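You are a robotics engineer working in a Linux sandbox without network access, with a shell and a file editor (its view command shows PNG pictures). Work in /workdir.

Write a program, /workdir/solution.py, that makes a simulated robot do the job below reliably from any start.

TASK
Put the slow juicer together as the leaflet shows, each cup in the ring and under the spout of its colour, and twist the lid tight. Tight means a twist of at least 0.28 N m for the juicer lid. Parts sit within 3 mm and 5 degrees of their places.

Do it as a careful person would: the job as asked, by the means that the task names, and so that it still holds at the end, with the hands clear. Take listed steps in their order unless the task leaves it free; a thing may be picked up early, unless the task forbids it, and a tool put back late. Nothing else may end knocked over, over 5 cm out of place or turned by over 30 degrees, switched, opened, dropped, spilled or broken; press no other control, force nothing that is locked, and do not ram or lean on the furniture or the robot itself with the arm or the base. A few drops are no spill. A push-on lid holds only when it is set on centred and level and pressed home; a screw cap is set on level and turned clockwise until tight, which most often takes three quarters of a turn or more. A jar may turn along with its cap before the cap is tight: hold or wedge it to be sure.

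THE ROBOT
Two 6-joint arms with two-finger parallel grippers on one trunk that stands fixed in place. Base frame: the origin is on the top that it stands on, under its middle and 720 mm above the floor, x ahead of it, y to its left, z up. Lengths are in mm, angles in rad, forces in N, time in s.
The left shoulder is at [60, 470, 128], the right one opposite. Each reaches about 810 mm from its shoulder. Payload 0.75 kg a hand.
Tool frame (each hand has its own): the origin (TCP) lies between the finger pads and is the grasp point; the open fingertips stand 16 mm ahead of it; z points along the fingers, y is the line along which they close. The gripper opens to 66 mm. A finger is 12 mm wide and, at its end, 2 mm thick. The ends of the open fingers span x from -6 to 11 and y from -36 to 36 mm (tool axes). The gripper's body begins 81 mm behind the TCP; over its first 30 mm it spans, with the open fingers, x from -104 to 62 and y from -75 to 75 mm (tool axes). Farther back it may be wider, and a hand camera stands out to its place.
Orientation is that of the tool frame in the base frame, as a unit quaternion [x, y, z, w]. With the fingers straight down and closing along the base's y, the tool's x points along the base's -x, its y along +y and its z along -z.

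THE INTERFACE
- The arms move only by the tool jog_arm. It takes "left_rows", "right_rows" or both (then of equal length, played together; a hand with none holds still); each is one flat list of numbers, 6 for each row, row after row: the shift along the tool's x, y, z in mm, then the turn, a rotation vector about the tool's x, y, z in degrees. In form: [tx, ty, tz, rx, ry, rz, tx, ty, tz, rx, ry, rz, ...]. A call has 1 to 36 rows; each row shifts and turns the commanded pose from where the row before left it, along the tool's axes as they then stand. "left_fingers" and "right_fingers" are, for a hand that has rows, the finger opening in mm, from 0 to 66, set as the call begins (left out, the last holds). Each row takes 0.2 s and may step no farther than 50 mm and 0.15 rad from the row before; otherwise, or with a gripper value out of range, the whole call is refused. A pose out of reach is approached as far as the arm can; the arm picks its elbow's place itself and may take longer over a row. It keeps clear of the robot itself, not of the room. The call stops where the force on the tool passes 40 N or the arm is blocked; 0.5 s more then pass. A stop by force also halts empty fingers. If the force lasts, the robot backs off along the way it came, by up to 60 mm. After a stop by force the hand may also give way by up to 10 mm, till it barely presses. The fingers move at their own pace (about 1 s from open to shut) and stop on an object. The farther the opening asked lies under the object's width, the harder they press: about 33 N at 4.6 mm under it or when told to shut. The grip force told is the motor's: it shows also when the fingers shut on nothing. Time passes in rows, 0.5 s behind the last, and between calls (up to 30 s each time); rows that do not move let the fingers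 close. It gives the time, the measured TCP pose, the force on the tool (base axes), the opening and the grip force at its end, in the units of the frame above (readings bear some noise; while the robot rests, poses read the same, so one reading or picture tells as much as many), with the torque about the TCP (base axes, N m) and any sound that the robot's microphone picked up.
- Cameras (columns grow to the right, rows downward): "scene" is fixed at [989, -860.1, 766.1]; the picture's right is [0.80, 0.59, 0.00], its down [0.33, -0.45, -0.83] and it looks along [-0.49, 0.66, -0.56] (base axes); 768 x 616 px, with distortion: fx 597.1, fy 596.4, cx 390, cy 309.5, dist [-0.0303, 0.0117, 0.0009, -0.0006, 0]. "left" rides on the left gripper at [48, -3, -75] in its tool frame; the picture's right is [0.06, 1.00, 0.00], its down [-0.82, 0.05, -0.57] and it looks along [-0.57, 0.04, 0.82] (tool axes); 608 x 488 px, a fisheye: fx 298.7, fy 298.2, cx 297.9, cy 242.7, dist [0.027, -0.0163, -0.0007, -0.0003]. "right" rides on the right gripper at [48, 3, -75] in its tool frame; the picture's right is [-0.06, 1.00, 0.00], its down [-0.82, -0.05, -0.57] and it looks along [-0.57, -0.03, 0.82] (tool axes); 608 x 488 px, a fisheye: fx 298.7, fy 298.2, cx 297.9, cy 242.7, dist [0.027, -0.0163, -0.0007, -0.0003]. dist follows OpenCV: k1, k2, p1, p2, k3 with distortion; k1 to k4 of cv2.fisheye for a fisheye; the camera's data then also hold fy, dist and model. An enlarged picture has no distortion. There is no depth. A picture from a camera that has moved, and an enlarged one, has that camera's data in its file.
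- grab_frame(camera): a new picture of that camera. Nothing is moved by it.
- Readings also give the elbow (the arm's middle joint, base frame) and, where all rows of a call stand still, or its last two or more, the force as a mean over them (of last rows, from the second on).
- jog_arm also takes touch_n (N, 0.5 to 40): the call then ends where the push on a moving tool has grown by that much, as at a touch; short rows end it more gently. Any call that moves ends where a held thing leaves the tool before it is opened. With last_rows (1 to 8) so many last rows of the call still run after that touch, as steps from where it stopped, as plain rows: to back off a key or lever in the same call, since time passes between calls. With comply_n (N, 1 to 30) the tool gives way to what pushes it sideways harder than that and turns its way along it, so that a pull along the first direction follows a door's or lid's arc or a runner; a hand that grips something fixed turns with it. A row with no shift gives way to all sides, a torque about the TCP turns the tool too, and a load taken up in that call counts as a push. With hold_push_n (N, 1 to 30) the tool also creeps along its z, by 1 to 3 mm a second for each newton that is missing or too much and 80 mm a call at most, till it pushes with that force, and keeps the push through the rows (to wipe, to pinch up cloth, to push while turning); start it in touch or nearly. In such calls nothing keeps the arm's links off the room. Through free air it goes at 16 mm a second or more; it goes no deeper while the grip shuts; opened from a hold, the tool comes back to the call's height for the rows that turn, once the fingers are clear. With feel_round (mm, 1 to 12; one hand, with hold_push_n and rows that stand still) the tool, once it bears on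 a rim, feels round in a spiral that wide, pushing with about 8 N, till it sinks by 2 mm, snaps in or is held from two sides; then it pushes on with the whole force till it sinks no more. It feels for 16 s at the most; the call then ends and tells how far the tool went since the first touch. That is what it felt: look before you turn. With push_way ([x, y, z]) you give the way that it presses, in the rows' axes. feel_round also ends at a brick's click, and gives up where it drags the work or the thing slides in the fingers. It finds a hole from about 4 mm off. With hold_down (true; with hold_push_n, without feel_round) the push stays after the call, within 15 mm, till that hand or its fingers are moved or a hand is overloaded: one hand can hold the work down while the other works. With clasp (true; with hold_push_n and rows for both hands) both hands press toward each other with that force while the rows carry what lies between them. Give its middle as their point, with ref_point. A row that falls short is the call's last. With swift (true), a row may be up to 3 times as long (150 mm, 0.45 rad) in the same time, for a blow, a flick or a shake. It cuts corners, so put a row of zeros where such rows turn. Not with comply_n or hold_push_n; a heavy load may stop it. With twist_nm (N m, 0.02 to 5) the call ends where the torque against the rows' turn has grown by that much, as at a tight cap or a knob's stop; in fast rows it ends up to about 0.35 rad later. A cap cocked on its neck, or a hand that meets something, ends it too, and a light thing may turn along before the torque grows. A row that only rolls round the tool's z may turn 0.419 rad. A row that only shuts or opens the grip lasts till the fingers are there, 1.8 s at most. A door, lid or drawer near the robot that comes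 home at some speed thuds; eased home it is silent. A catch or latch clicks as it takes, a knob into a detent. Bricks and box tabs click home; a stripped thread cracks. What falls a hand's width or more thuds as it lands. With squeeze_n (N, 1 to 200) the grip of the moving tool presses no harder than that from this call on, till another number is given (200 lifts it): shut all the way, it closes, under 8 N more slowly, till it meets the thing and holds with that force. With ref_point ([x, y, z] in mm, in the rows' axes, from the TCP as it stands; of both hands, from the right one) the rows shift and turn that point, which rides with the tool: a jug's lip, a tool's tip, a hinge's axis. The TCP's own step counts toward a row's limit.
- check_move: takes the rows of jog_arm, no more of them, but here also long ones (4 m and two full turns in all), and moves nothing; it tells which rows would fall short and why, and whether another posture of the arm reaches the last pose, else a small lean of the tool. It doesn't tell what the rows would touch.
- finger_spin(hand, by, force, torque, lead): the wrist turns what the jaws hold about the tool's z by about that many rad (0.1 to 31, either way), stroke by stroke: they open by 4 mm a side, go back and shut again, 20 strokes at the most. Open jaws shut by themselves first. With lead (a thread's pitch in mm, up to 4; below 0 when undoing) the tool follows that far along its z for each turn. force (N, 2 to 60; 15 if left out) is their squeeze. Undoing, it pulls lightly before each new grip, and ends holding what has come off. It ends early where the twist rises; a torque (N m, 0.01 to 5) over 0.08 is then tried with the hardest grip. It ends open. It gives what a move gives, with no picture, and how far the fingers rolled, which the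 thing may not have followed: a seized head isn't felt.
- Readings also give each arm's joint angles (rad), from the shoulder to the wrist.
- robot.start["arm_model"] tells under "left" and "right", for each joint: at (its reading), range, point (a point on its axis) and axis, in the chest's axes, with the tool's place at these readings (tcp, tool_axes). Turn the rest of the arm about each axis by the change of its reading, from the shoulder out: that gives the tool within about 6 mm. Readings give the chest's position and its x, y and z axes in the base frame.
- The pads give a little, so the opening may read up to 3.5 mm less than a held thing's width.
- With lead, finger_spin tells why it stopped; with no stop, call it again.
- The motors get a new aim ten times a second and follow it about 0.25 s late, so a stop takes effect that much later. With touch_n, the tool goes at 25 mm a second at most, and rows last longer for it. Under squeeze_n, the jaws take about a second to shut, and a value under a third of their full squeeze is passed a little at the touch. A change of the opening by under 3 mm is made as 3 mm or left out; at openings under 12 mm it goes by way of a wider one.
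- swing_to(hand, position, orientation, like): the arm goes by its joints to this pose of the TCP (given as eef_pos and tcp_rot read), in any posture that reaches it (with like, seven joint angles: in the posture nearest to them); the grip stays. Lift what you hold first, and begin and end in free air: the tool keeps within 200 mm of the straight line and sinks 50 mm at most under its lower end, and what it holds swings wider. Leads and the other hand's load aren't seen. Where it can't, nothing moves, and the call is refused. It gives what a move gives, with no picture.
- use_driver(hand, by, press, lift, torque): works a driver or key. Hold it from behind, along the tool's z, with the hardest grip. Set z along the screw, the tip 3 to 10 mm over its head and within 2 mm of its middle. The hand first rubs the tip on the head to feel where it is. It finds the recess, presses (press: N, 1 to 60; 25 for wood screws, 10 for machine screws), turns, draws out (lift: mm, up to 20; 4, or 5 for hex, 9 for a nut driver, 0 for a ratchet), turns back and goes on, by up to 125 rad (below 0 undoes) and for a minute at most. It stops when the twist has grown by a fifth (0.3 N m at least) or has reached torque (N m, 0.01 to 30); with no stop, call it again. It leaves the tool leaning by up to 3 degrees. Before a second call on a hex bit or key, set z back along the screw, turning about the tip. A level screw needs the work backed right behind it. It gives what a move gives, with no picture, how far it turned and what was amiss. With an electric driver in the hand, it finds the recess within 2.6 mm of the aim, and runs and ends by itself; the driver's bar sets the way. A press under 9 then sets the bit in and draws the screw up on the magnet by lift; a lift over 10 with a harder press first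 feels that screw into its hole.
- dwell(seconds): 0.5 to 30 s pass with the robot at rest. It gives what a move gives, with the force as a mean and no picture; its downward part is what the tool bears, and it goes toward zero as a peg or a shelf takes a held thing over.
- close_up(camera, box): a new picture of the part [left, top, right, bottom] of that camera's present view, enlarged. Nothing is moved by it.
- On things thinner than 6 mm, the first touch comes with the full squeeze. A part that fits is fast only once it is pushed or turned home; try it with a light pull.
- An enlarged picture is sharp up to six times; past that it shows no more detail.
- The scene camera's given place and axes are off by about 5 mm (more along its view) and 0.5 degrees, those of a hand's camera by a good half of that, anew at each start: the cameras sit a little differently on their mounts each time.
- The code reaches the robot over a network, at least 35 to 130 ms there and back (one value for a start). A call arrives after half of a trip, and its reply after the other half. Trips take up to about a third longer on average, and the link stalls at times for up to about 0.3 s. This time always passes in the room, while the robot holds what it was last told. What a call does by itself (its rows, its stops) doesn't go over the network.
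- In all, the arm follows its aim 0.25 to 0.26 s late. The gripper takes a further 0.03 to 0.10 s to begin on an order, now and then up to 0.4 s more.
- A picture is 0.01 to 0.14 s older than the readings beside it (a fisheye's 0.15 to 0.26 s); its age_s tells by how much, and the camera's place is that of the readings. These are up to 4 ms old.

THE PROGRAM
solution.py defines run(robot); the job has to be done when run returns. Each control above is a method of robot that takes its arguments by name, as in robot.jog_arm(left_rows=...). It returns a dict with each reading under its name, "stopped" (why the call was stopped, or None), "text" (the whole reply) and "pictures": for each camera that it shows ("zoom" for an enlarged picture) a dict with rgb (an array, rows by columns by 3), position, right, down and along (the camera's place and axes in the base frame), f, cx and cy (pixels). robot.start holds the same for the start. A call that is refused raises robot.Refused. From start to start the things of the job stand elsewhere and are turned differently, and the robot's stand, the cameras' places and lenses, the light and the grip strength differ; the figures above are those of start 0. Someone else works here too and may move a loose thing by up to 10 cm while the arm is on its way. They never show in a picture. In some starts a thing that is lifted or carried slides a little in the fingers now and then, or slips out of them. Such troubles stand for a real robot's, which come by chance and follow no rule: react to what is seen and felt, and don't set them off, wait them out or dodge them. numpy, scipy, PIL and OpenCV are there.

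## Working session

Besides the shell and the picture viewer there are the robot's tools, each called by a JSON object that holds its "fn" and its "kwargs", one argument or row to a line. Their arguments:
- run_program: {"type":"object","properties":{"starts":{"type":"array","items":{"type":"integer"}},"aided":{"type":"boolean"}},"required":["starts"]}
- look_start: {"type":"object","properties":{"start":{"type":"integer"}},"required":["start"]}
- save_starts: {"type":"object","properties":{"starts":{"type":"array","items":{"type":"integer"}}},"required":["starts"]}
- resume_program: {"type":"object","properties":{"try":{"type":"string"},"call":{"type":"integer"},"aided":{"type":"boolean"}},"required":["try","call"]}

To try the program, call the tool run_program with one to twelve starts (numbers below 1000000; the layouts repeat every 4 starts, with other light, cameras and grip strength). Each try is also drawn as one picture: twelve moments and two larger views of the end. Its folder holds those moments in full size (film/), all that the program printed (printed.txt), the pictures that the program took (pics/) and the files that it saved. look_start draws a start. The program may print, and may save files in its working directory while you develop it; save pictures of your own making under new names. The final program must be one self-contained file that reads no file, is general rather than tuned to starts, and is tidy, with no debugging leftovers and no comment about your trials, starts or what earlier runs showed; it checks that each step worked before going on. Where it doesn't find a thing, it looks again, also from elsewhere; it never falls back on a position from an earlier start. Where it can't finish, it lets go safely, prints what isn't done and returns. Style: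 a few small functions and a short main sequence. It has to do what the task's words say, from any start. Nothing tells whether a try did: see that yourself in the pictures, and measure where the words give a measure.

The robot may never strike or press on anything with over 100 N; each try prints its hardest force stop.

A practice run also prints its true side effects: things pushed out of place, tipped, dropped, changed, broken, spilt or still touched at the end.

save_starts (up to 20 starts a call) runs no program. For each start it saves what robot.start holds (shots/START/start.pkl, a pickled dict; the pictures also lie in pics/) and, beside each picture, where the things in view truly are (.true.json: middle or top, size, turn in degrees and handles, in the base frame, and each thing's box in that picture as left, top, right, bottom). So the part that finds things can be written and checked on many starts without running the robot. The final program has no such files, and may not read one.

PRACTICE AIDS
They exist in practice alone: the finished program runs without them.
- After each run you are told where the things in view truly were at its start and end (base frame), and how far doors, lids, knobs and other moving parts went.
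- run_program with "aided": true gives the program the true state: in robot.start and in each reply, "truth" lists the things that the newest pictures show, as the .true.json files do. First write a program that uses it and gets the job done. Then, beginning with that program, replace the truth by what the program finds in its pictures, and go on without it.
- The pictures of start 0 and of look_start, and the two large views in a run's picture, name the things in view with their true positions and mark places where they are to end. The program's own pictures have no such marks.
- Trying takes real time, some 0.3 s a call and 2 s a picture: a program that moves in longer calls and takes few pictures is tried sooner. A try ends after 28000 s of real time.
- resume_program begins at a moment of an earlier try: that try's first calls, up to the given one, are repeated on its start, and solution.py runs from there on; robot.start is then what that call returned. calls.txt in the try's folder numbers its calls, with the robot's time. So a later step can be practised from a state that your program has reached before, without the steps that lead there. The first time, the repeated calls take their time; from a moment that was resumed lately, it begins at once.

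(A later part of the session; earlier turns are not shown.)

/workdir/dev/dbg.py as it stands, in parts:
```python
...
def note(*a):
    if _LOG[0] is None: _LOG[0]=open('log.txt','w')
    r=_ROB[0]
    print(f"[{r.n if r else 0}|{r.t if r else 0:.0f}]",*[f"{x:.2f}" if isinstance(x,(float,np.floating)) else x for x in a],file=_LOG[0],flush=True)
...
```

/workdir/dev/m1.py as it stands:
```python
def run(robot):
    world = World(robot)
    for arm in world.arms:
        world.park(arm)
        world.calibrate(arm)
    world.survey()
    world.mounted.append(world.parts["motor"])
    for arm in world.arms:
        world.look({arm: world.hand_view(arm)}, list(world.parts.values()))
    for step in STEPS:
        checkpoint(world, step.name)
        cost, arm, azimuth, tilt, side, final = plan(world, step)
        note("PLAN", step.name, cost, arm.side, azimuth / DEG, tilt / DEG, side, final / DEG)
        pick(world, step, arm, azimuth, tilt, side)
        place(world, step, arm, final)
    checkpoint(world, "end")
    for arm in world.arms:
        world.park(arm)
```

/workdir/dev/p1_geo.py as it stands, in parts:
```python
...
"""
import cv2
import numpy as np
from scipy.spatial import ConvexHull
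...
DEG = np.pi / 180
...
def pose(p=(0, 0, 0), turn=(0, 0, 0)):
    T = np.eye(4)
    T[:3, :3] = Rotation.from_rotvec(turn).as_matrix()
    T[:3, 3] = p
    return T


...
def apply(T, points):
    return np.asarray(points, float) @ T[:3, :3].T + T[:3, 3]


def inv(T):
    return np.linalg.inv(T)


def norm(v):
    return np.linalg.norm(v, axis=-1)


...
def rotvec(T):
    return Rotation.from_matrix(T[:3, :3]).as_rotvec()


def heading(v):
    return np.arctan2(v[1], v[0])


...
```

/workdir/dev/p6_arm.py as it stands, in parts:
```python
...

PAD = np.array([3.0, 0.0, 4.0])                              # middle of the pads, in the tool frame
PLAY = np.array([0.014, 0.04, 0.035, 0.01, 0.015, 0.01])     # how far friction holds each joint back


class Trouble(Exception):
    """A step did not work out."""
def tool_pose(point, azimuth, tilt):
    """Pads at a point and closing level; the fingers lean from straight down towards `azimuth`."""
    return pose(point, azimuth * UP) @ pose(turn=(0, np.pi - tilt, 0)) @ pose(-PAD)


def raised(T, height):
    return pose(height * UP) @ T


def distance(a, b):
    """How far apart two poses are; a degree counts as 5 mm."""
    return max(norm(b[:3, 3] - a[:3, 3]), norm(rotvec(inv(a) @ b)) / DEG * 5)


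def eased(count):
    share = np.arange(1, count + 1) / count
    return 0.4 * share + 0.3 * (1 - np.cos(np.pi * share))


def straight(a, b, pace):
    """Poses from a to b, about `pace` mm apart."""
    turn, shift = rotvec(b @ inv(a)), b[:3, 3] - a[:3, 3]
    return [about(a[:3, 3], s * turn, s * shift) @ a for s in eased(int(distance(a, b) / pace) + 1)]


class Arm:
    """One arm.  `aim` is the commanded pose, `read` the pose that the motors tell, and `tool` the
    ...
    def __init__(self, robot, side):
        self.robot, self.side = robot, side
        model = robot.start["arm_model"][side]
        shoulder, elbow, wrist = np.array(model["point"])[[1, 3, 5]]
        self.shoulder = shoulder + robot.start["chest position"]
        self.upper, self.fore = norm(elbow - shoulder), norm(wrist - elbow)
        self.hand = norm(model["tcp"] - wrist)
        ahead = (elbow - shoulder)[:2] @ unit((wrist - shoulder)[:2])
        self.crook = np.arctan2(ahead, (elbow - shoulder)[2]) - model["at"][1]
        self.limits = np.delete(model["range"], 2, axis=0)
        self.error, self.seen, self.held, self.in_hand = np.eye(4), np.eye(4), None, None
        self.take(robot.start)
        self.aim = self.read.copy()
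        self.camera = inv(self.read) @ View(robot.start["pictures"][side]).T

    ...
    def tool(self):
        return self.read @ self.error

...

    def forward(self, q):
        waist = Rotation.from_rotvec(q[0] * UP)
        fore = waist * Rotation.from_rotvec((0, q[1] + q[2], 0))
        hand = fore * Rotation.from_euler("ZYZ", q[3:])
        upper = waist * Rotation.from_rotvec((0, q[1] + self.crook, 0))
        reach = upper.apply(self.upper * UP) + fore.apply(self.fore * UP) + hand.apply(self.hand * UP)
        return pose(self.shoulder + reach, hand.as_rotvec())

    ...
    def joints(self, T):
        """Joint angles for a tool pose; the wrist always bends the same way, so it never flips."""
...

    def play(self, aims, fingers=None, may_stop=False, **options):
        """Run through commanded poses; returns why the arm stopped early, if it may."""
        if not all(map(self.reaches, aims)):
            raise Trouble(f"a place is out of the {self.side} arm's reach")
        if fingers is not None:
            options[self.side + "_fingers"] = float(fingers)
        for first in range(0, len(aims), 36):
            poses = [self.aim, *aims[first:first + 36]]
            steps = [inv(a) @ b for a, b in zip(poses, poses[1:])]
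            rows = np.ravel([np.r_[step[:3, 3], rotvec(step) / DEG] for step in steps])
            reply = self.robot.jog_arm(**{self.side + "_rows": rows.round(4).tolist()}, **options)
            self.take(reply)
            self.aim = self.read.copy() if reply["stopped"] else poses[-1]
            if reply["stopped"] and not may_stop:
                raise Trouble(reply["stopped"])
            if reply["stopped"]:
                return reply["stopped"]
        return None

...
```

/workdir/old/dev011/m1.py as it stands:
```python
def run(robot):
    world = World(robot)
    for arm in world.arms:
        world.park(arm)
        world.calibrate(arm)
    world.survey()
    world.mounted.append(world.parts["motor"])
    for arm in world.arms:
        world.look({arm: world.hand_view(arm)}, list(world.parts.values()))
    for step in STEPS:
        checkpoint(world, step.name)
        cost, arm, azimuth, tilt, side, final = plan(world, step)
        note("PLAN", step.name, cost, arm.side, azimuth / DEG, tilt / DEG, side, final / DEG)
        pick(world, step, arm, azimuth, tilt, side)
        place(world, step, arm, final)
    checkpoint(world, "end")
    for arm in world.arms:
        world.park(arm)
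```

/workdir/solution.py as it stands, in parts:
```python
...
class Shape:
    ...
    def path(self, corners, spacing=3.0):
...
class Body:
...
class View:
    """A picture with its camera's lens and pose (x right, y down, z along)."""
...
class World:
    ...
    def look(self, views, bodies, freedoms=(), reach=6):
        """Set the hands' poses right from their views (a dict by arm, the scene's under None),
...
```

View /workdir/tmp/a.png

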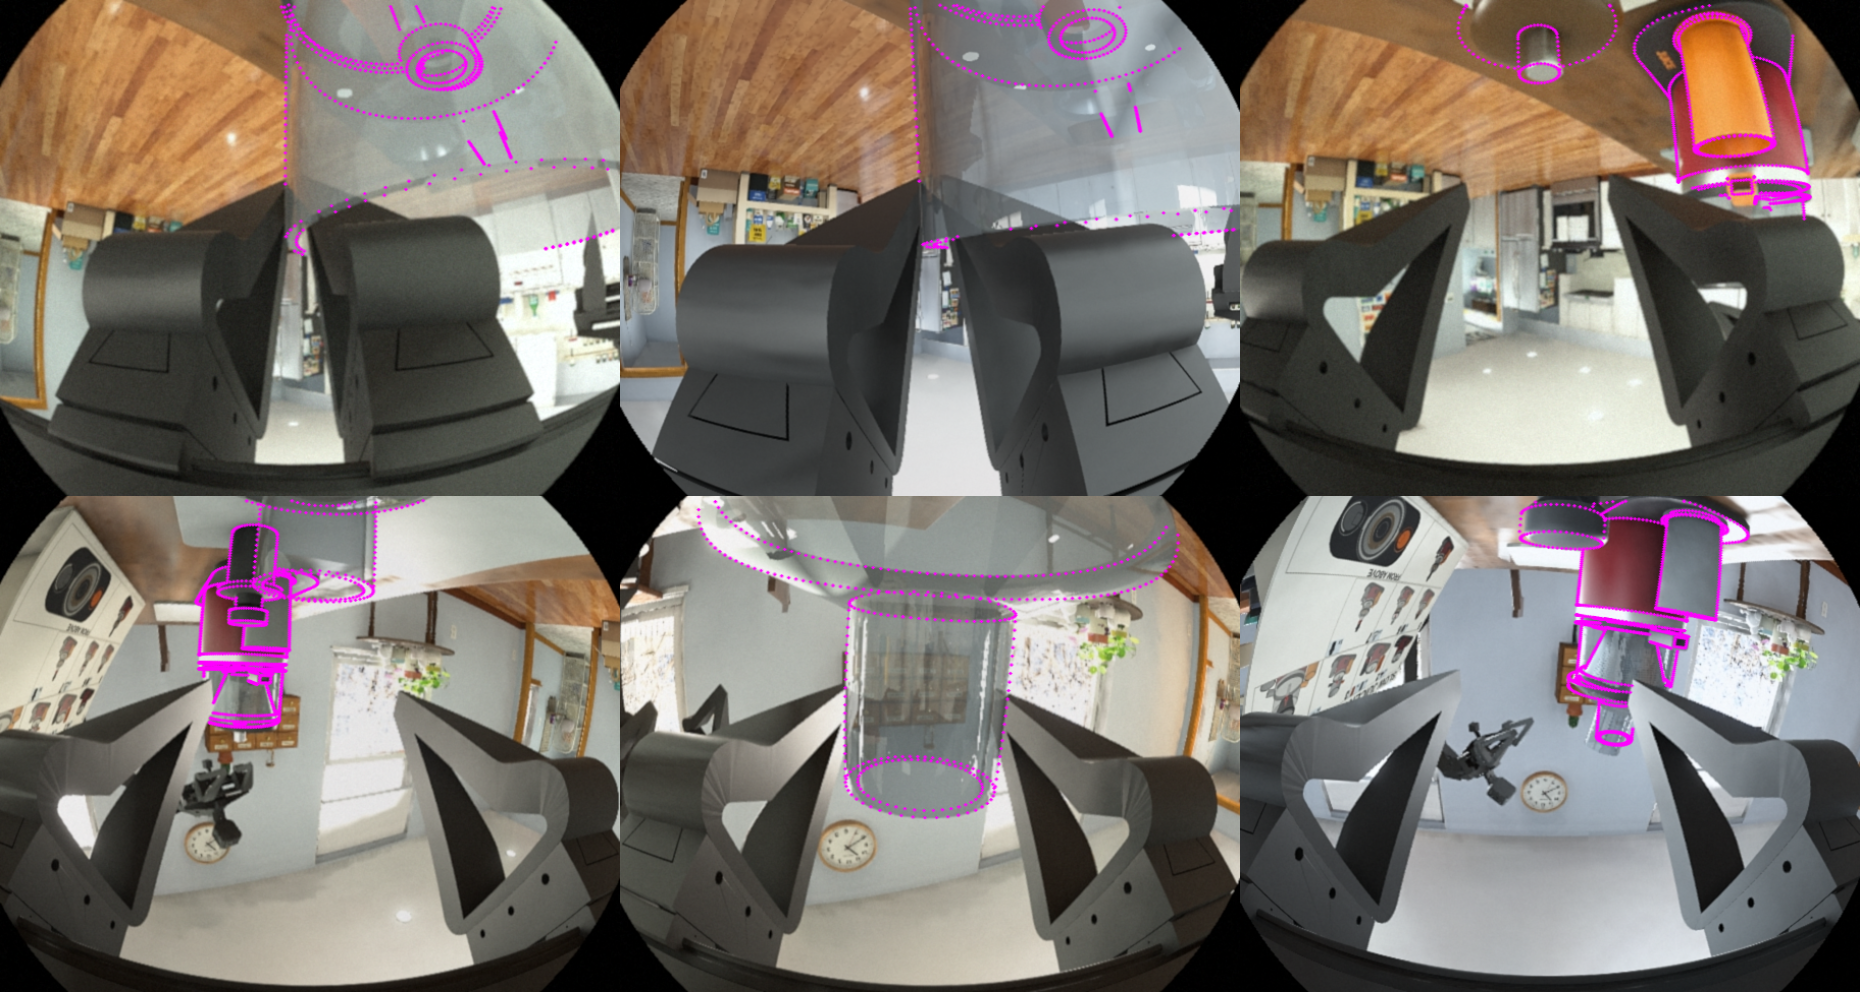

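```bash
cd /workdir; python3 - <<'E'
s=open('dev/p1_geo.py').read()
s=s.replace("import cv2\n","from itertools import product\n\nimport cv2\n")
s=s.replace('''def heading(v):''','''def twist(T):
    """A small motion as six numbers: mm and degrees."""
    return np.r_[T[:3, 3], rotvec(T) / DEG]


def motion(numbers):
    return pose(numbers[:3], numbers[3:] * DEG)


def heading(v):''')
open('dev/p1_geo.py','w').write(s)
s=open('dev/p6_arm.py').read()
s=s.replace('''PAD = np.array([3.0, 0.0, 4.0])                              # middle of the pads, in the tool frame
PLAY = np.array([0.014, 0.04, 0.035, 0.01, 0.015, 0.01])     # how far friction holds each joint back
''','''PAD = np.array([3.0, 0.0, 4.0])                                 # middle of the pads, in the tool frame
PLAY = np.array([0.004, 0.012, 0.008, 0.001, 0.001, 0.001])     # how far friction holds each joint back
''')
a=s.index("        self.error, self.seen"); b=s.index("    def forward")
s=s[:a]+'''        self.held, self.in_hand, self.slack = None, None, np.zeros(6)
        self.matrix, self.pull, self.rest = np.eye(18), np.zeros(18), np.eye(4)
        self.take(robot.start)
        self.aim, self.seen = self.read.copy(), np.eye(4)
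        self.camera = inv(self.read) @ View(robot.start["pictures"][side]).T

    def take(self, reply):
        turn = Rotation.from_quat(reply[self.side + "_tcp_rot"]).as_rotvec()
        self.read = pose(reply[self.side + "_eef_pos"], turn)
        self.tool = self.read @ self.error(self.read)
        self.width = reply[self.side + "_width"]
        self.force = np.array(reply[self.side + "_contact_force"])
        self.torque = np.array(reply[self.side + "_ft_torque"])
        if self.held:
            self.held.T = self.tool @ self.in_hand

    def flaws(self, T):
        """How the tool would be off at T by a usual error of each joint, its base and its mount."""
        q = self.joints(T)
        moved = [self.forward(q + turn) for turn in np.diag([0.02, 0.02, 0.02, 0.03, 0.03, 0.05])]
        moved += [motion(numbers) @ T for numbers in np.diag([6, 6, 3, 0.3, 0.3, 0.3])]
        moved += [T @ motion(numbers) for numbers in np.diag([2, 2, 2, 1, 1, 1])]
        return np.column_stack([twist(inv(self.forward(q)) @ other) for other in moved])

    def error(self, T):
        """Where the tool is expected to be, seen from the pose T that the motors tell."""
        return motion(self.flaws(T) @ np.linalg.solve(self.matrix, self.pull)) @ self.rest

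    def learn(self, tool):
        """Take in the true pose of the tool, as pictures have shown it."""
        weight = min(distance(self.seen, self.read) / 150, 1) / np.array([2, 2, 2, 0.5, 0.5, 0.5]) ** 2
        flaws, error = self.flaws(self.read), inv(self.read) @ tool
        self.matrix = self.matrix + flaws.T * weight @ flaws
        self.pull = self.pull + flaws.T * weight @ twist(error)
        self.rest = self.rest @ inv(self.error(self.read)) @ error
        self.tool, self.seen = tool, self.read

    @property
    def doubt(self):
        """By how many mm `tool` may be off: it grows with the way gone since the last look."""
        return min(0.5 + 0.025 * distance(self.seen, self.read), 6)

'''+s[b:]
a=s.index("    def play(")
s=s[:a]+'''    def slack_after(self, aims):
        """On which side of its play (-1 to 1) each joint is driven after these commanded poses."""
        slack = self.slack
        for turn in np.diff([self.joints(T) for T in [self.aim, *aims]], axis=0):
            slack = np.clip(slack + turn / PLAY, -1, 1)
        return slack

    def play(self, aims, fingers=None, may_stop=False, **options):
        """Run through commanded poses; returns why the arm stopped early, if it may."""
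        if not all(map(self.reaches, aims)):
            raise Trouble(f"a place is out of the {self.side} arm's reach")
        if fingers is not None:
            options[self.side + "_fingers"] = float(fingers)
        for first in range(0, len(aims), 36):
            poses = [self.aim, *aims[first:first + 36]]
            rows = np.ravel([twist(inv(a) @ b) for a, b in zip(poses, poses[1:])])
            reply = self.robot.jog_arm(**{self.side + "_rows": rows.round(4).tolist()}, **options)
            self.take(reply)
            self.slack = self.slack_after(poses) * (not reply["stopped"])
            self.aim = self.read.copy() if reply["stopped"] else poses[-1]
            if reply["stopped"] and not may_stop:
                raise Trouble(reply["stopped"])
            if reply["stopped"]:
                return reply["stopped"]
        return None

    def grip(self, width, **options):
        self.play([self.aim] * 2, width, **options)

    def sweep(self, a, b, pace):
        """Poses from a to b with all joints turning evenly."""
        first = self.joints(a)
        turn = self.joints(b) - first
        coarse = [self.forward(first + s * turn) for s in np.linspace(0, 1, 9)]
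        count = 8 * max(distance(p, q) for p, q in zip(coarse, coarse[1:])) / pace
        return [self.forward(first + s * turn) for s in eased(int(count) + 1)]

    def follow(self, path, **options):
        """Run through true poses of the tool, aiming off for the known errors, sag and friction."""
        q = self.joints(self.read)
        lag, slack, aims = self.joints(self.aim) - q - self.slack * PLAY, self.slack, []
        errors = [self.error(self.read), self.error(path[-1])]
        for share, T in zip(np.arange(1, len(path) + 1) / len(path), path):
            before = q
            q = self.joints(T @ inv(errors[0] @ motion(share * twist(inv(errors[0]) @ errors[1]))))
            slack = np.clip(slack + (q - before) / 0.002, -1, 1)
            aims.append(self.forward(q + lag + slack * PLAY))
        if not all(map(self.reaches, path)):
            raise Trouble(f"a place is out of the {self.side} arm's reach")
        return self.play(aims, **options)

    def miss(self, T, goal, leeway):
        """By how many leeways a tool pose is off, where it matters: at the held part or the pads."""
        point = self.in_hand[:3, 3] if self.held else PAD
        return np.r_[apply(T, point) - apply(goal, point), rotvec(T @ inv(goal)) / DEG] / leeway

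    def steer(self, goal, leeway, pace=4):
        """One short move towards a true pose.  The big joints jerk, above all when they turn back,
        so each is left alone if the others can do the job within the leeway."""
        q, error = self.joints(self.read), self.error(goal)

        def miss(turn):
            return self.miss(self.forward(q + turn) @ error, goal, leeway)

        slopes = np.column_stack([miss(turn) - miss(0) for turn in np.eye(6) * 1e-4]) / 1e-4
        options = []
        for big in product((0, 1), repeat=3):
            used, turn = np.r_[big, 1, 1, 1], np.zeros(6)
            for _ in range(2):
                turn -= np.linalg.solve((slopes * used).T @ (slopes * used) + 400 * np.eye(6),
                                        (slopes * used).T @ miss(turn))
            cross = used * (np.sign(turn) - self.slack) * PLAY
            jerk = norm(slopes.T) * (0.0015 * used + 0.2 * abs(cross))
            options.append((norm(miss(turn)) ** 2 + norm(jerk) ** 2, turn, cross))
        _, turn, cross = min(options, key=lambda option: option[0])
        start, count = self.joints(self.aim), int(distance(self.tool, goal) / pace) + 1
        self.play([self.forward(start + cross + share * turn) for share in np.arange(1, count + 1) / count])
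        note("   steer", turn * 1e3, cross[:3] * 1e3, (self.joints(self.read) - q) * 1e3, self.miss(self.tool, goal, 1))  #DBG

    def settle(self, goal, leeway, tries=8):
        """Steer till the tool is at a true pose, within the leeway."""
        for _ in range(tries):
            miss = self.miss(self.tool, goal, leeway)
            if max(norm(miss[:2]), abs(miss[2]), norm(miss[3:]) / 2) < 1:
                return
            self.steer(goal, leeway)


'''
open('dev/p6_arm.py','w').write(s)
E
cat > dev/x4.py <<'E'


def run(robot):
    rng = np.random.default_rng(1)
    arms = {side: Arm(robot, side) for side in ("left", "right")}
    lee = np.array([0.4, 0.4, 2, 0.6, 0.6, 5])
    for side, az, tilt, top in (("left", -62, 62, 330), ("right", 60, 50, 330), ("left", -72, 75, 370)):
        arm = arms[side]
        if arm.held is None:
            arm.play(straight(arm.aim, raised(arm.aim, 330 - arm.aim[2, 3]), 28))
        goal = tool_pose([480, -30, top], az * DEG, tilt * DEG)
        arm.held, arm.in_hand = Body(None), inv(goal) @ pose([480, -30, top - 70])
        arm.follow(arm.sweep(arm.tool, goal, 25))
        note("TRAVEL", side, arm.miss(arm.tool, goal, 1), arm.joints(goal))
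        arm.settle(goal, lee)
        note("DESCEND")
        for k in range(7):
            goal = raised(goal, -12)
            arm.steer(goal, lee * 2)
        for k in range(6):
            goal = pose(rng.normal(0, 1.2, 3) * [1, 1, 0]) @ goal
            goal[2, 3] = arm.tool[2, 3]
            note("TRIM")
            arm.settle(goal, lee)
        note("SMALL")
        for k in range(4):
            goal = raised(goal, -4)
            arm.steer(goal, lee)
        note("UP")
        goal = raised(goal, 10)
        arm.settle(goal, lee)
        note("DOWN")
        for k in range(4):
            goal = raised(goal, -4)
            arm.steer(goal, lee)
        goal = raised(goal, 50)
        arm.follow(straight(arm.tool, goal, 8))
        note("LIFT", arm.miss(arm.tool, goal, 1))
        goal = tool_pose(arm.shoulder + [250, 0, 200], 0, 10 * DEG)
        arm.follow(arm.sweep(arm.tool, goal, 25))
        note("PARK", arm.miss(arm.tool, goal, 1))
E
cat dev/p[1-46]*.py dev/x4.py dev/dbg.py > solution.py; python3 -m py_compile solution.py
```

```text
(no output)
```

{"fn": "run_program", "kwargs": {
  "starts": [4]
}}

```text
start 4: the program ran to its end; ended at 271 s after 194 calls; force stops 0; side effects: none; picture: runs/012_start4/film.png
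truly, at the start (base frame, mm): juicer motor middle [470.0, -50.0, 87.0], turned 89.0 degrees; juice cup middle [537.0, -410.0, 56.0], turned 90.0 degrees; pulp cup middle [548.0, 354.0, 56.0], turned 99.0 degrees; juicer drum middle [399.0, -340.0, 51.0], turned 90.0 degrees; juicer strainer middle [561.0, 214.0, 46.0], turned 99.0 degrees; juicer auger middle [537.0, -280.0, 51.0], turned 90.0 degrees; juicer pusher middle [416.0, 168.0, 50.0], turned 99.0 degrees; juicer lid middle [407.0, 308.0, 51.0], turned 99.0 degrees; grey draining board middle [477.0, 264.0, 4.0], turned 99.0 degrees; juicer leaflet middle [187.0, -25.0, 133.0], turned 95.0 degrees; white draining board middle [459.0, -340.0, 4.0], turned 90.0 degrees
truly, at the end (base frame, mm): juicer motor middle [470.0, -50.0, 87.0], turned 89.0 degrees; juice cup middle [537.0, -410.0, 56.0], turned 90.0 degrees; pulp cup middle [548.0, 354.0, 56.0], turned 99.0 degrees; juicer drum middle [399.0, -340.0, 51.0], turned 90.0 degrees; juicer strainer middle [561.0, 214.0, 46.0], turned 99.0 degrees; juicer auger middle [537.0, -280.0, 51.0], turned 90.0 degrees; juicer pusher middle [416.0, 168.0, 50.0], turned 99.0 degrees; juicer lid middle [407.0, 308.0, 51.0], turned 99.0 degrees; white draining board middle [459.0, -340.0, 4.0], turned 90.0 degrees; grey draining board middle [477.0, 264.0, 4.0], turned 99.0 degrees
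```

```bash
cd /workdir; sed -E 's/ +/ /g; s/\[ /[/g' runs/012_start4/log.txt | cut -c1-170 | head -75
```

```text
[2|6] TRAVEL left [-0. -1.1 0.9 0.2 -0.1 -0.1] [-0.8 0.5 0.9 -0.4 0.7 0.4]
[3|7] steer [0. 0. 0. 7.9 3.3 -10.6] [0. -0. 0.] [-0.1 -0.5 1.4 7.1 4.6 -2.9] [-0.1 0.3 -0.5 0.7 -0. -0. ]
[3|7] DESCEND
[4|8] steer [0. 0. 31.9 -8.5 -22.7 6.9] [0. -0. 16.] [-0.7 2.1 30.9 -9.3 -12.7 -3. ] [-2.3 -0.1 -1.8 1. 1.4 0.2]
[5|9] steer [0. 0. 30.6 -6. -29.4 21.7] [0. -0. 0.] [1.9 0.1 42.3 -18. -38.9 31.1] [0.3 -0.4 -2.5 1.2 1.1 0.1]
[6|10] steer [0. 0. 25.4 -12.1 -16.6 22. ] [0. -0. 0.] [-1.7 -1.2 20.9 0.4 -14.4 7.8] [0.2 0.1 2.8 1.7 1. 0.1]
[7|12] steer [0. -13.2 71.3 -31.6 -63.3 33.6] [0. -24. 0.] [0.3 -7.8 61.6 -26.1 -52.7 31.4] [0.4 0.5 0.6 1.5 1. 0.3]
[8|13] steer [0. -8.7 57.8 -36.3 -54.1 37.4] [0. 0. 0.] [-0.2 -12.4 65.2 -39.6 -59.4 45. ] [-0.1 0.7 1.1 0.9 0.6 0.4]
[9|14] steer [0. 0. 45. -37.6 -45.4 38. ] [0. 0. 0.] [0. -3.1 50. -32.5 -52.1 26.6] [0.5 0.8 1.1 0.3 0.8 1.1]
[10|16] steer [0. 0. 44. -51.2 -42.7 57.3] [0. 0. 0.] [-0.5 -1.4 36.8 -37.9 -36.3 41.8] [0.2 0.5 3.8 0. 0.6 1.1]
[10|16] TRIM
[11|17] steer [0. -3.9 8.6 -8.7 -7.8 18.2] [0. -0. 0.] [0.8 -3. 19.7 -21.9 -17.2 41. ] [0.6 0.7 -3.8 0.3 -0.3 0.7]
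[12|18] steer [0. -4.4 0. -6. -1.8 -2.6] [0. 0. -0.] [0.4 -1. -2.2 -10.8 6.1 3. ] [-1. -0.2 -2.5 -0. 0.1 0.5]
[13|19] steer [0. -2.7 0. 4.8 -4.9 -5. ] [0. 0. -0.] [-0.4 -4.4 2.5 10.7 -6. -9.8] [-0.1 0.7 -0.5 -0.1 -0.2 0.8]
[14|20] steer [0. 0. 0. -6.1 -2.3 4. ] [0. 0. -0.] [-0.5 -1.1 1.1 -11.7 -2.4 2.2] [-1.1 -0.6 0.6 -0.6 0.1 0.9]
[15|21] steer [0. 0. 0. 7.7 -1.8 -1.1] [0. 0. -0.] [-0.6 -0.5 -0.4 8.3 -0.7 -4.1] [-0.6 -0.2 0.8 -0.4 -0.1 0.9]
[16|22] steer [0. 0. 0. 4.2 -1.6 -2.5] [0. 0. -0.] [0.5 1.1 -3.9 1.7 5.3 -1. ] [-0.7 -0.2 1.1 -0.3 -0. 0.8]
[17|23] steer [0. 0. 0. 4.2 -2. -2.6] [0. 0. -0.] [0.2 -2.5 5. 13.6 -14. -1.3] [2.6 1.4 1.8 -0.2 -1. 1.2]
[18|24] steer [0. 0. 0. -16.7 6.6 5.6] [0. 0. -0.] [0.1 0.3 -2.6 -26.4 10.5 8.7] [-1.2 -0.9 2.5 -0.8 0. 0.8]
[18|24] TRIM
[19|25] steer [0. -2.6 0. 16.6 8.1 -8.3] [0. -0. -0.] [-0.8 -1.2 1.4 11.6 -3.3 -2.2] [1.4 -1.1 0. -0.5 -0.5 0.9]
[20|26] steer [0. -2.2 0. 8.8 8.6 -10.7] [0. 0. -0.] [0.1 -0.1 -2.3 12.9 12.3 -9.6] [0.2 0.3 -1.2 0.1 -0.2 0.7]
[21|26] steer [0. 0. 0. -2.2 -0.8 -2.4] [0. 0. -0.] [-0.6 -0.6 0.7 4.6 -0.6 -3.5] [0.2 0.5 -1.3 0.2 -0.3 0.8]
[22|28] steer [0. 0. 0. -3.4 -1.8 -3.1] [0. 0. -0.] [0.4 -1.3 2.6 -17. -5.2 0.5] [-0.8 -1. -0.1 -0.6 0.3 1. ]
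[23|28] steer [0. 0. 0. 8. 1. 2.] [0. 0. -0.] [-0.4 -1.8 1.2 21.7 6.2 -8.4] [-0.6 1.5 -1.4 0.3 -0. 0.9]
[24|30] steer [0. 0. 0. -12.1 -7.4 7.6] [0. 0. -0.] [0.6 -0.2 -1.3 -30.1 -4.9 19.8] [-1.2 -1.3 1.4 -0.7 0.1 0.7]
[25|30] steer [0. 0. 0. 15.4 -0.4 -8.8] [0. 0. -0.] [0. -0.6 -0.3 20.6 -0.4 -13. ] [0.3 0.5 1. -0.2 -0.2 1. ]
[26|32] steer [0. 0. 0. -4.7 0.1 3.3] [0. 0. -0.] [-1.1 -0.8 0.9 6.1 -3.5 -5.9] [0.5 0.5 1.3 -0.2 -0.3 1.1]
[26|32] TRIM
[27|32] steer [0. 0. 0. -0.6 5.6 -1.1] [0. 0. -0.] [0.7 -0.2 0.2 3.4 5.9 -0.7] [0.7 0.8 -1. 0.1 -0.2 1. ]
[28|34] steer [0. 0. 0. -8.9 0.4 5.1] [0. 0. -0.] [0.8 0.3 -1.6 -16.9 0.4 7.7] [-0.1 -0.7 0.3 -0.4 0.1 0.9]
[29|34] steer [0. 0. 0. 4.8 2.7 1.4] [0. 0. -0.] [-0.6 -0.5 0.5 11.7 -1.1 -2.8] [0.8 0.3 0. -0.1 -0.3 0.9]
[30|36] steer [0. 0. 0. -3.7 2.5 0.2] [0. 0. -0.] [0.6 -0.6 -0.1 -3.3 17.2 3.6] [-2.2 1.2 -1.9 0.4 0.3 0.4]
[31|36] steer [0. 0. 0. -4. -13.9 0.7] [0. 0. -0.] [-1.1 0.2 0.4 -8.8 -13.9 -4.3] [-1.4 -1. 0.2 -0.5 0.3 0.9]
[32|37] steer [0. 0. 0. 11.3 -1.8 -2.3] [0. 0. -0.] [0.5 -0.8 1. 7.3 -8.9 3.2] [1.3 -0.2 1.2 -0.4 -0.4 1.1]
[33|38] steer [0. 0. 0. -0.3 6.5 -1.1] [0. 0. -0.] [0.5 0.6 -2.5 0.6 4.5 0.2] [1.1 -0.1 1.3 -0.3 -0.4 0.9]
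[34|39] steer [0. 0. 0. -0.9 5.3 -0.8] [0. 0. -0.] [-0.2 -1. 1.8 9.9 5.1 -6.8] [0.5 1.3 -0.1 0.1 -0.3 0.9]
[34|39] TRIM
[35|40] steer [0. 0. 0. -9.8 -3.6 3.9] [0. 0. -0.] [-0.9 -0.7 0.6 -0.3 -2.1 -4. ] [-0.3 0.7 0.5 -0. -0.2 1. ]
[36|41] steer [0. 0. 0. -4.2 -3.4 1.6] [0. 0. -0.] [0.3 0.4 -1.9 -24.7 -3.8 16.3] [-0.9 -1.8 2.8 -0.8 -0.1 0.9]
[37|42] steer [0. 0. 5.1 14.1 -2.4 -7.4] [0. 0. 0.] [-0. -1. 2.1 22.4 -2.3 -13.3] [0.8 0.4 1.7 -0.3 -0.4 1.2]
[38|44] steer [0. 0. 5.1 -10.3 -2.6 7.3] [0. 0. 0.] [0.5 -0.1 0.6 -2.8 -3.2 2.8] [1.5 0.3 2.1 -0.4 -0.5 1.2]
[39|44] steer [0. 0. 0. -5.6 6. 2.8] [0. 0. -0.] [-0.6 0.7 0.4 -15.8 6.7 6.6] [-1.4 -1. 1.2 -0.6 0.1 0.9]
[40|46] steer [0. 0. 0. 13.2 -1.8 -6.9] [0. 0. -0.] [0.2 -0.8 1.9 14. -2.1 -2.2] [0.2 0.7 0.5 -0.1 -0.4 1. ]
[41|46] steer [0. 0. 0. -4.3 -1.5 -1.2] [0. 0. -0.] [0.2 0.6 -1.6 4.8 2.6 -4.1] [0.3 1.1 0.3 0. -0.4 1. ]
[42|48] steer [0. 0. 0. -8.6 -2. 2.6] [0. 0. -0.] [-1.1 -1.7 5.2 -20.9 -9.4 12. ] [-0.7 -1. 1.3 -0.7 -0.2 1. ]
[42|48] TRIM
[43|48] steer [0. 0. 0. 6.7 3.7 -3.4] [0. 0. -0.] [1.3 1.1 -0.4 4.7 13.9 -3. ] [-1.3 0.8 -2.7 -0.1 0.2 0.7]
[44|49] steer [0. 0. 0. -6.2 -7.8 9.1] [0. 0. -0.] [-0.5 -1.2 1.6 3.1 -12.5 -3. ] [0.6 0.5 -1. -0.4 -0.2 1.1]
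[45|50] steer [0. 0. 0. -7.8 2.1 9.8] [0. 0. -0.] [0.2 -0.7 1.7 -4.2 -4.6 6. ] [1.2 0.3 -0.5 -0.6 -0.4 1.1]
[46|51] steer [0. 0. 0. -6.7 5.1 7. ] [0. 0. -0.] [0.6 1.5 -1.9 -13.1 10.8 11.6] [-0.9 -0.3 -1.5 -0.5 -0. 0.6]
[47|52] steer [0. 0. 0. 4.6 -2.8 -1.7] [0. 0. -0.] [-1.2 -0.4 -0.3 3.6 -1. -5.5] [-1.3 -0.7 -1.1 -0.5 0. 0.7]
[48|53] steer [0. 0. 0. 9.5 -3.1 -5.9] [0. 0. -0.] [0.8 -0.5 0.9 12.8 -7.1 -2.1] [1.5 0.8 -0.8 -0.3 -0.7 0.9]
[49|54] steer [0. 0. 0. -9.3 3.9 2.6] [0. 0. -0.] [-0.5 0.5 -2.8 6. 5.5 -8. ] [0.8 0.8 -0.9 -0.2 -0.5 0.9]
[50|55] steer [0. 0. 0. -8.7 0.8 3.6] [0. 0. -0.] [0. -0.5 0.5 -14.7 4.1 0. ] [-1.5 -0.5 -0.7 -0.6 0.3 0.9]
[50|55] TRIM
[51|56] steer [0. 0. 0. 9.1 -6.9 -0.8] [0. 0. -0.] [0.2 -0.2 1. -12.8 -8.3 15.6] [-1.2 -1.6 1.5 -1. -0.1 0.8]
[52|57] steer [0. 0. 0. 19.4 0.6 -13.6] [0. 0. -0.] [0.1 -0.4 0.4 27. -1.8 -11.5] [1.3 1. 0.6 -0.3 -0.8 1. ]
[53|58] steer [0. 0. 0. -8.5 2.1 -1.4] [0. 0. -0.] [-0.3 -0.6 0.7 -6. 3.9 -2.8] [-0.5 0.4 0.4 -0.4 -0.3 1. ]
[54|59] steer [0. 0. 0. -1.4 -3. -0.1] [0. 0. -0.] [-0.7 0.2 -1.1 -0.4 -9.1 -3.4] [0.8 -0.6 2.1 -0.9 -0.5 1.3]
[55|60] steer [0. 0. 0. 5. 6.4 -3.2] [0. 0. -0.] [0.9 0.7 -1.1 4.1 8.1 -2. ] [0.2 0.3 0.8 -0.5 -0.3 1.1]
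[56|61] steer [0. 0. 0. -3.7 0.7 4.1] [0. 0. -0.] [-0.7 -1. 2.4 3.4 -1.7 -2.2] [0.1 0.7 0.4 -0.4 -0.3 1.2]
[57|62] steer [0. 0. 0. -5.7 -1.1 4. ] [0. 0. -0.] [-0. -0.2 -1.1 -9.6 1.9 0.3] [-1.1 -0.4 1.2 -0.8 0.1 1.2]
[58|64] steer [0. 0. 0. 5.4 -1.9 2. ] [0. 0. -0.] [0. -0.1 0.3 4.7 -1.2 3.7] [-0.2 0.2 1.1 -0.5 -0.3 1.1]
[58|64] SMALL
[59|64] steer [0. 0. 18.2 -22.2 -19.5 22.1] [0. 0. 0.] [0.1 -0.4 15.4 -36.8 -20. 38.7] [-0.1 -1.2 2.8 -1.1 -0.7 0.9]
[60|66] steer [0. 0. 18.7 -8.6 -15.6 8.1] [0. 0. 0.] [-0.4 0.5 13.5 -5.2 -10.3 8.2] [-0.2 -0.2 1.8 -0.8 -0.6 1. ]
[61|66] steer [0. 0. 18.4 -20.3 -19.4 17.4] [0. 0. 0.] [-0. -0.6 19.9 -1.5 -19.8 -3.3] [0.4 1.7 -0.4 -0.8 -0.4 1.8]
[62|68] steer [0. 8.3 0. -22. 0.4 26.8] [0. 24. -0.] [1. 17.3 6. -42.4 -3.3 43.9] [-0.4 -0.5 -8. -0.5 0.2 1.1]
[62|68] UP
[63|69] steer [0. 0. -67.9 97.7 71.8 -92.6] [0. -0. -16.] [-0.1 0.7 -68.4 95.8 67.4 -86.1] [1.1 -0.2 -0.3 0.5 -0.2 0.6]
[64|70] steer [0. 0. 0. 1.1 4.1 -7.3] [0. -0. 0.] [-0.2 0.2 -2.9 3.8 2.6 -0.9] [1.3 -0.2 0.4 0.6 -0.3 0.5]
[65|71] steer [0. 0. 0. 1.9 4.3 -11.3] [0. -0. 0.] [-0.8 -0. -0.5 4.2 2.7 -19.4] [-0.2 -0.6 0.1 0.4 0.5 0.9]
[66|72] steer [0. 0. 0. 3.6 1.1 1.2] [0. -0. 0.] [0.4 0.7 -3.5 6.3 9.5 0.6] [-0.5 0.3 -0.4 0.9 0.4 0.6]
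[67|73] steer [0. 0. 0. -1.4 -4. -0.4] [0. -0. 0.] [0.5 2.6 -6.1 -0.9 -7.5 -12.1] [1.3 -1.3 1.9 0.1 0.6 1.2]
```

```bash
cd /workdir; ls; ls dev runs old; wc -l dev/p*.py dev/m1.py dev/dbg.py; cat dev/build.sh
```

```text
__pycache__
dev
old
pics
runs
shots
solution.py
start0
tmp
dev:
a_err.py
a_err2.py
a_j2.py
a_j3.py
a_joint.py
build.sh
dbg.py
fing.py
geo1.py
geo2.py
geo3.py
geo4.py
geo5.py
geo6.py
geo7.py
geo8.py
geo9.py
lib.py
m1.py
mont.py
p1_geo.py
p2_shape.py
p3_parts.py
p4_fit.py
p5_find.py
p6_arm.py
p7_world.py
p8_job.py
plot.py
replay011.py
t_find.py
t_hand.py
t_look.py
t_plan.py
v_look.py
x1.py
x2.py
x3.py
x4.py

old:
dev011
sol011.py

runs:
002_start1
003_start2
004_start3
005_start2
006_start10
006_start13
006_start15
006_start16
006_start17
006_start4
006_start5
006_start9
007_start4
008_start10
008_start4
009_start4
009_start5
010_start4
011_start2
011_start4
011_start5
012_start4
   72 dev/p1_geo.py
  104 dev/p2_shape.py
   90 dev/p3_parts.py
  203 dev/p4_fit.py
   70 dev/p5_find.py
  213 dev/p6_arm.py
  168 dev/p7_world.py
  159 dev/p8_job.py
   14 dev/plot.py
   18 dev/m1.py
   49 dev/dbg.py
 1160 total
#!/bin/bash
# build.sh MAIN [final]
cd /workdir/dev
if [ "$2" = final ]; then cat p[1-8]*.py $1 | grep -v '#DBG' > ../solution.py; else cat p[1-8]*.py $1 dbg.py > ../solution.py; fi
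python3 -m py_compile ../solution.py && wc -l ../solution.py
```

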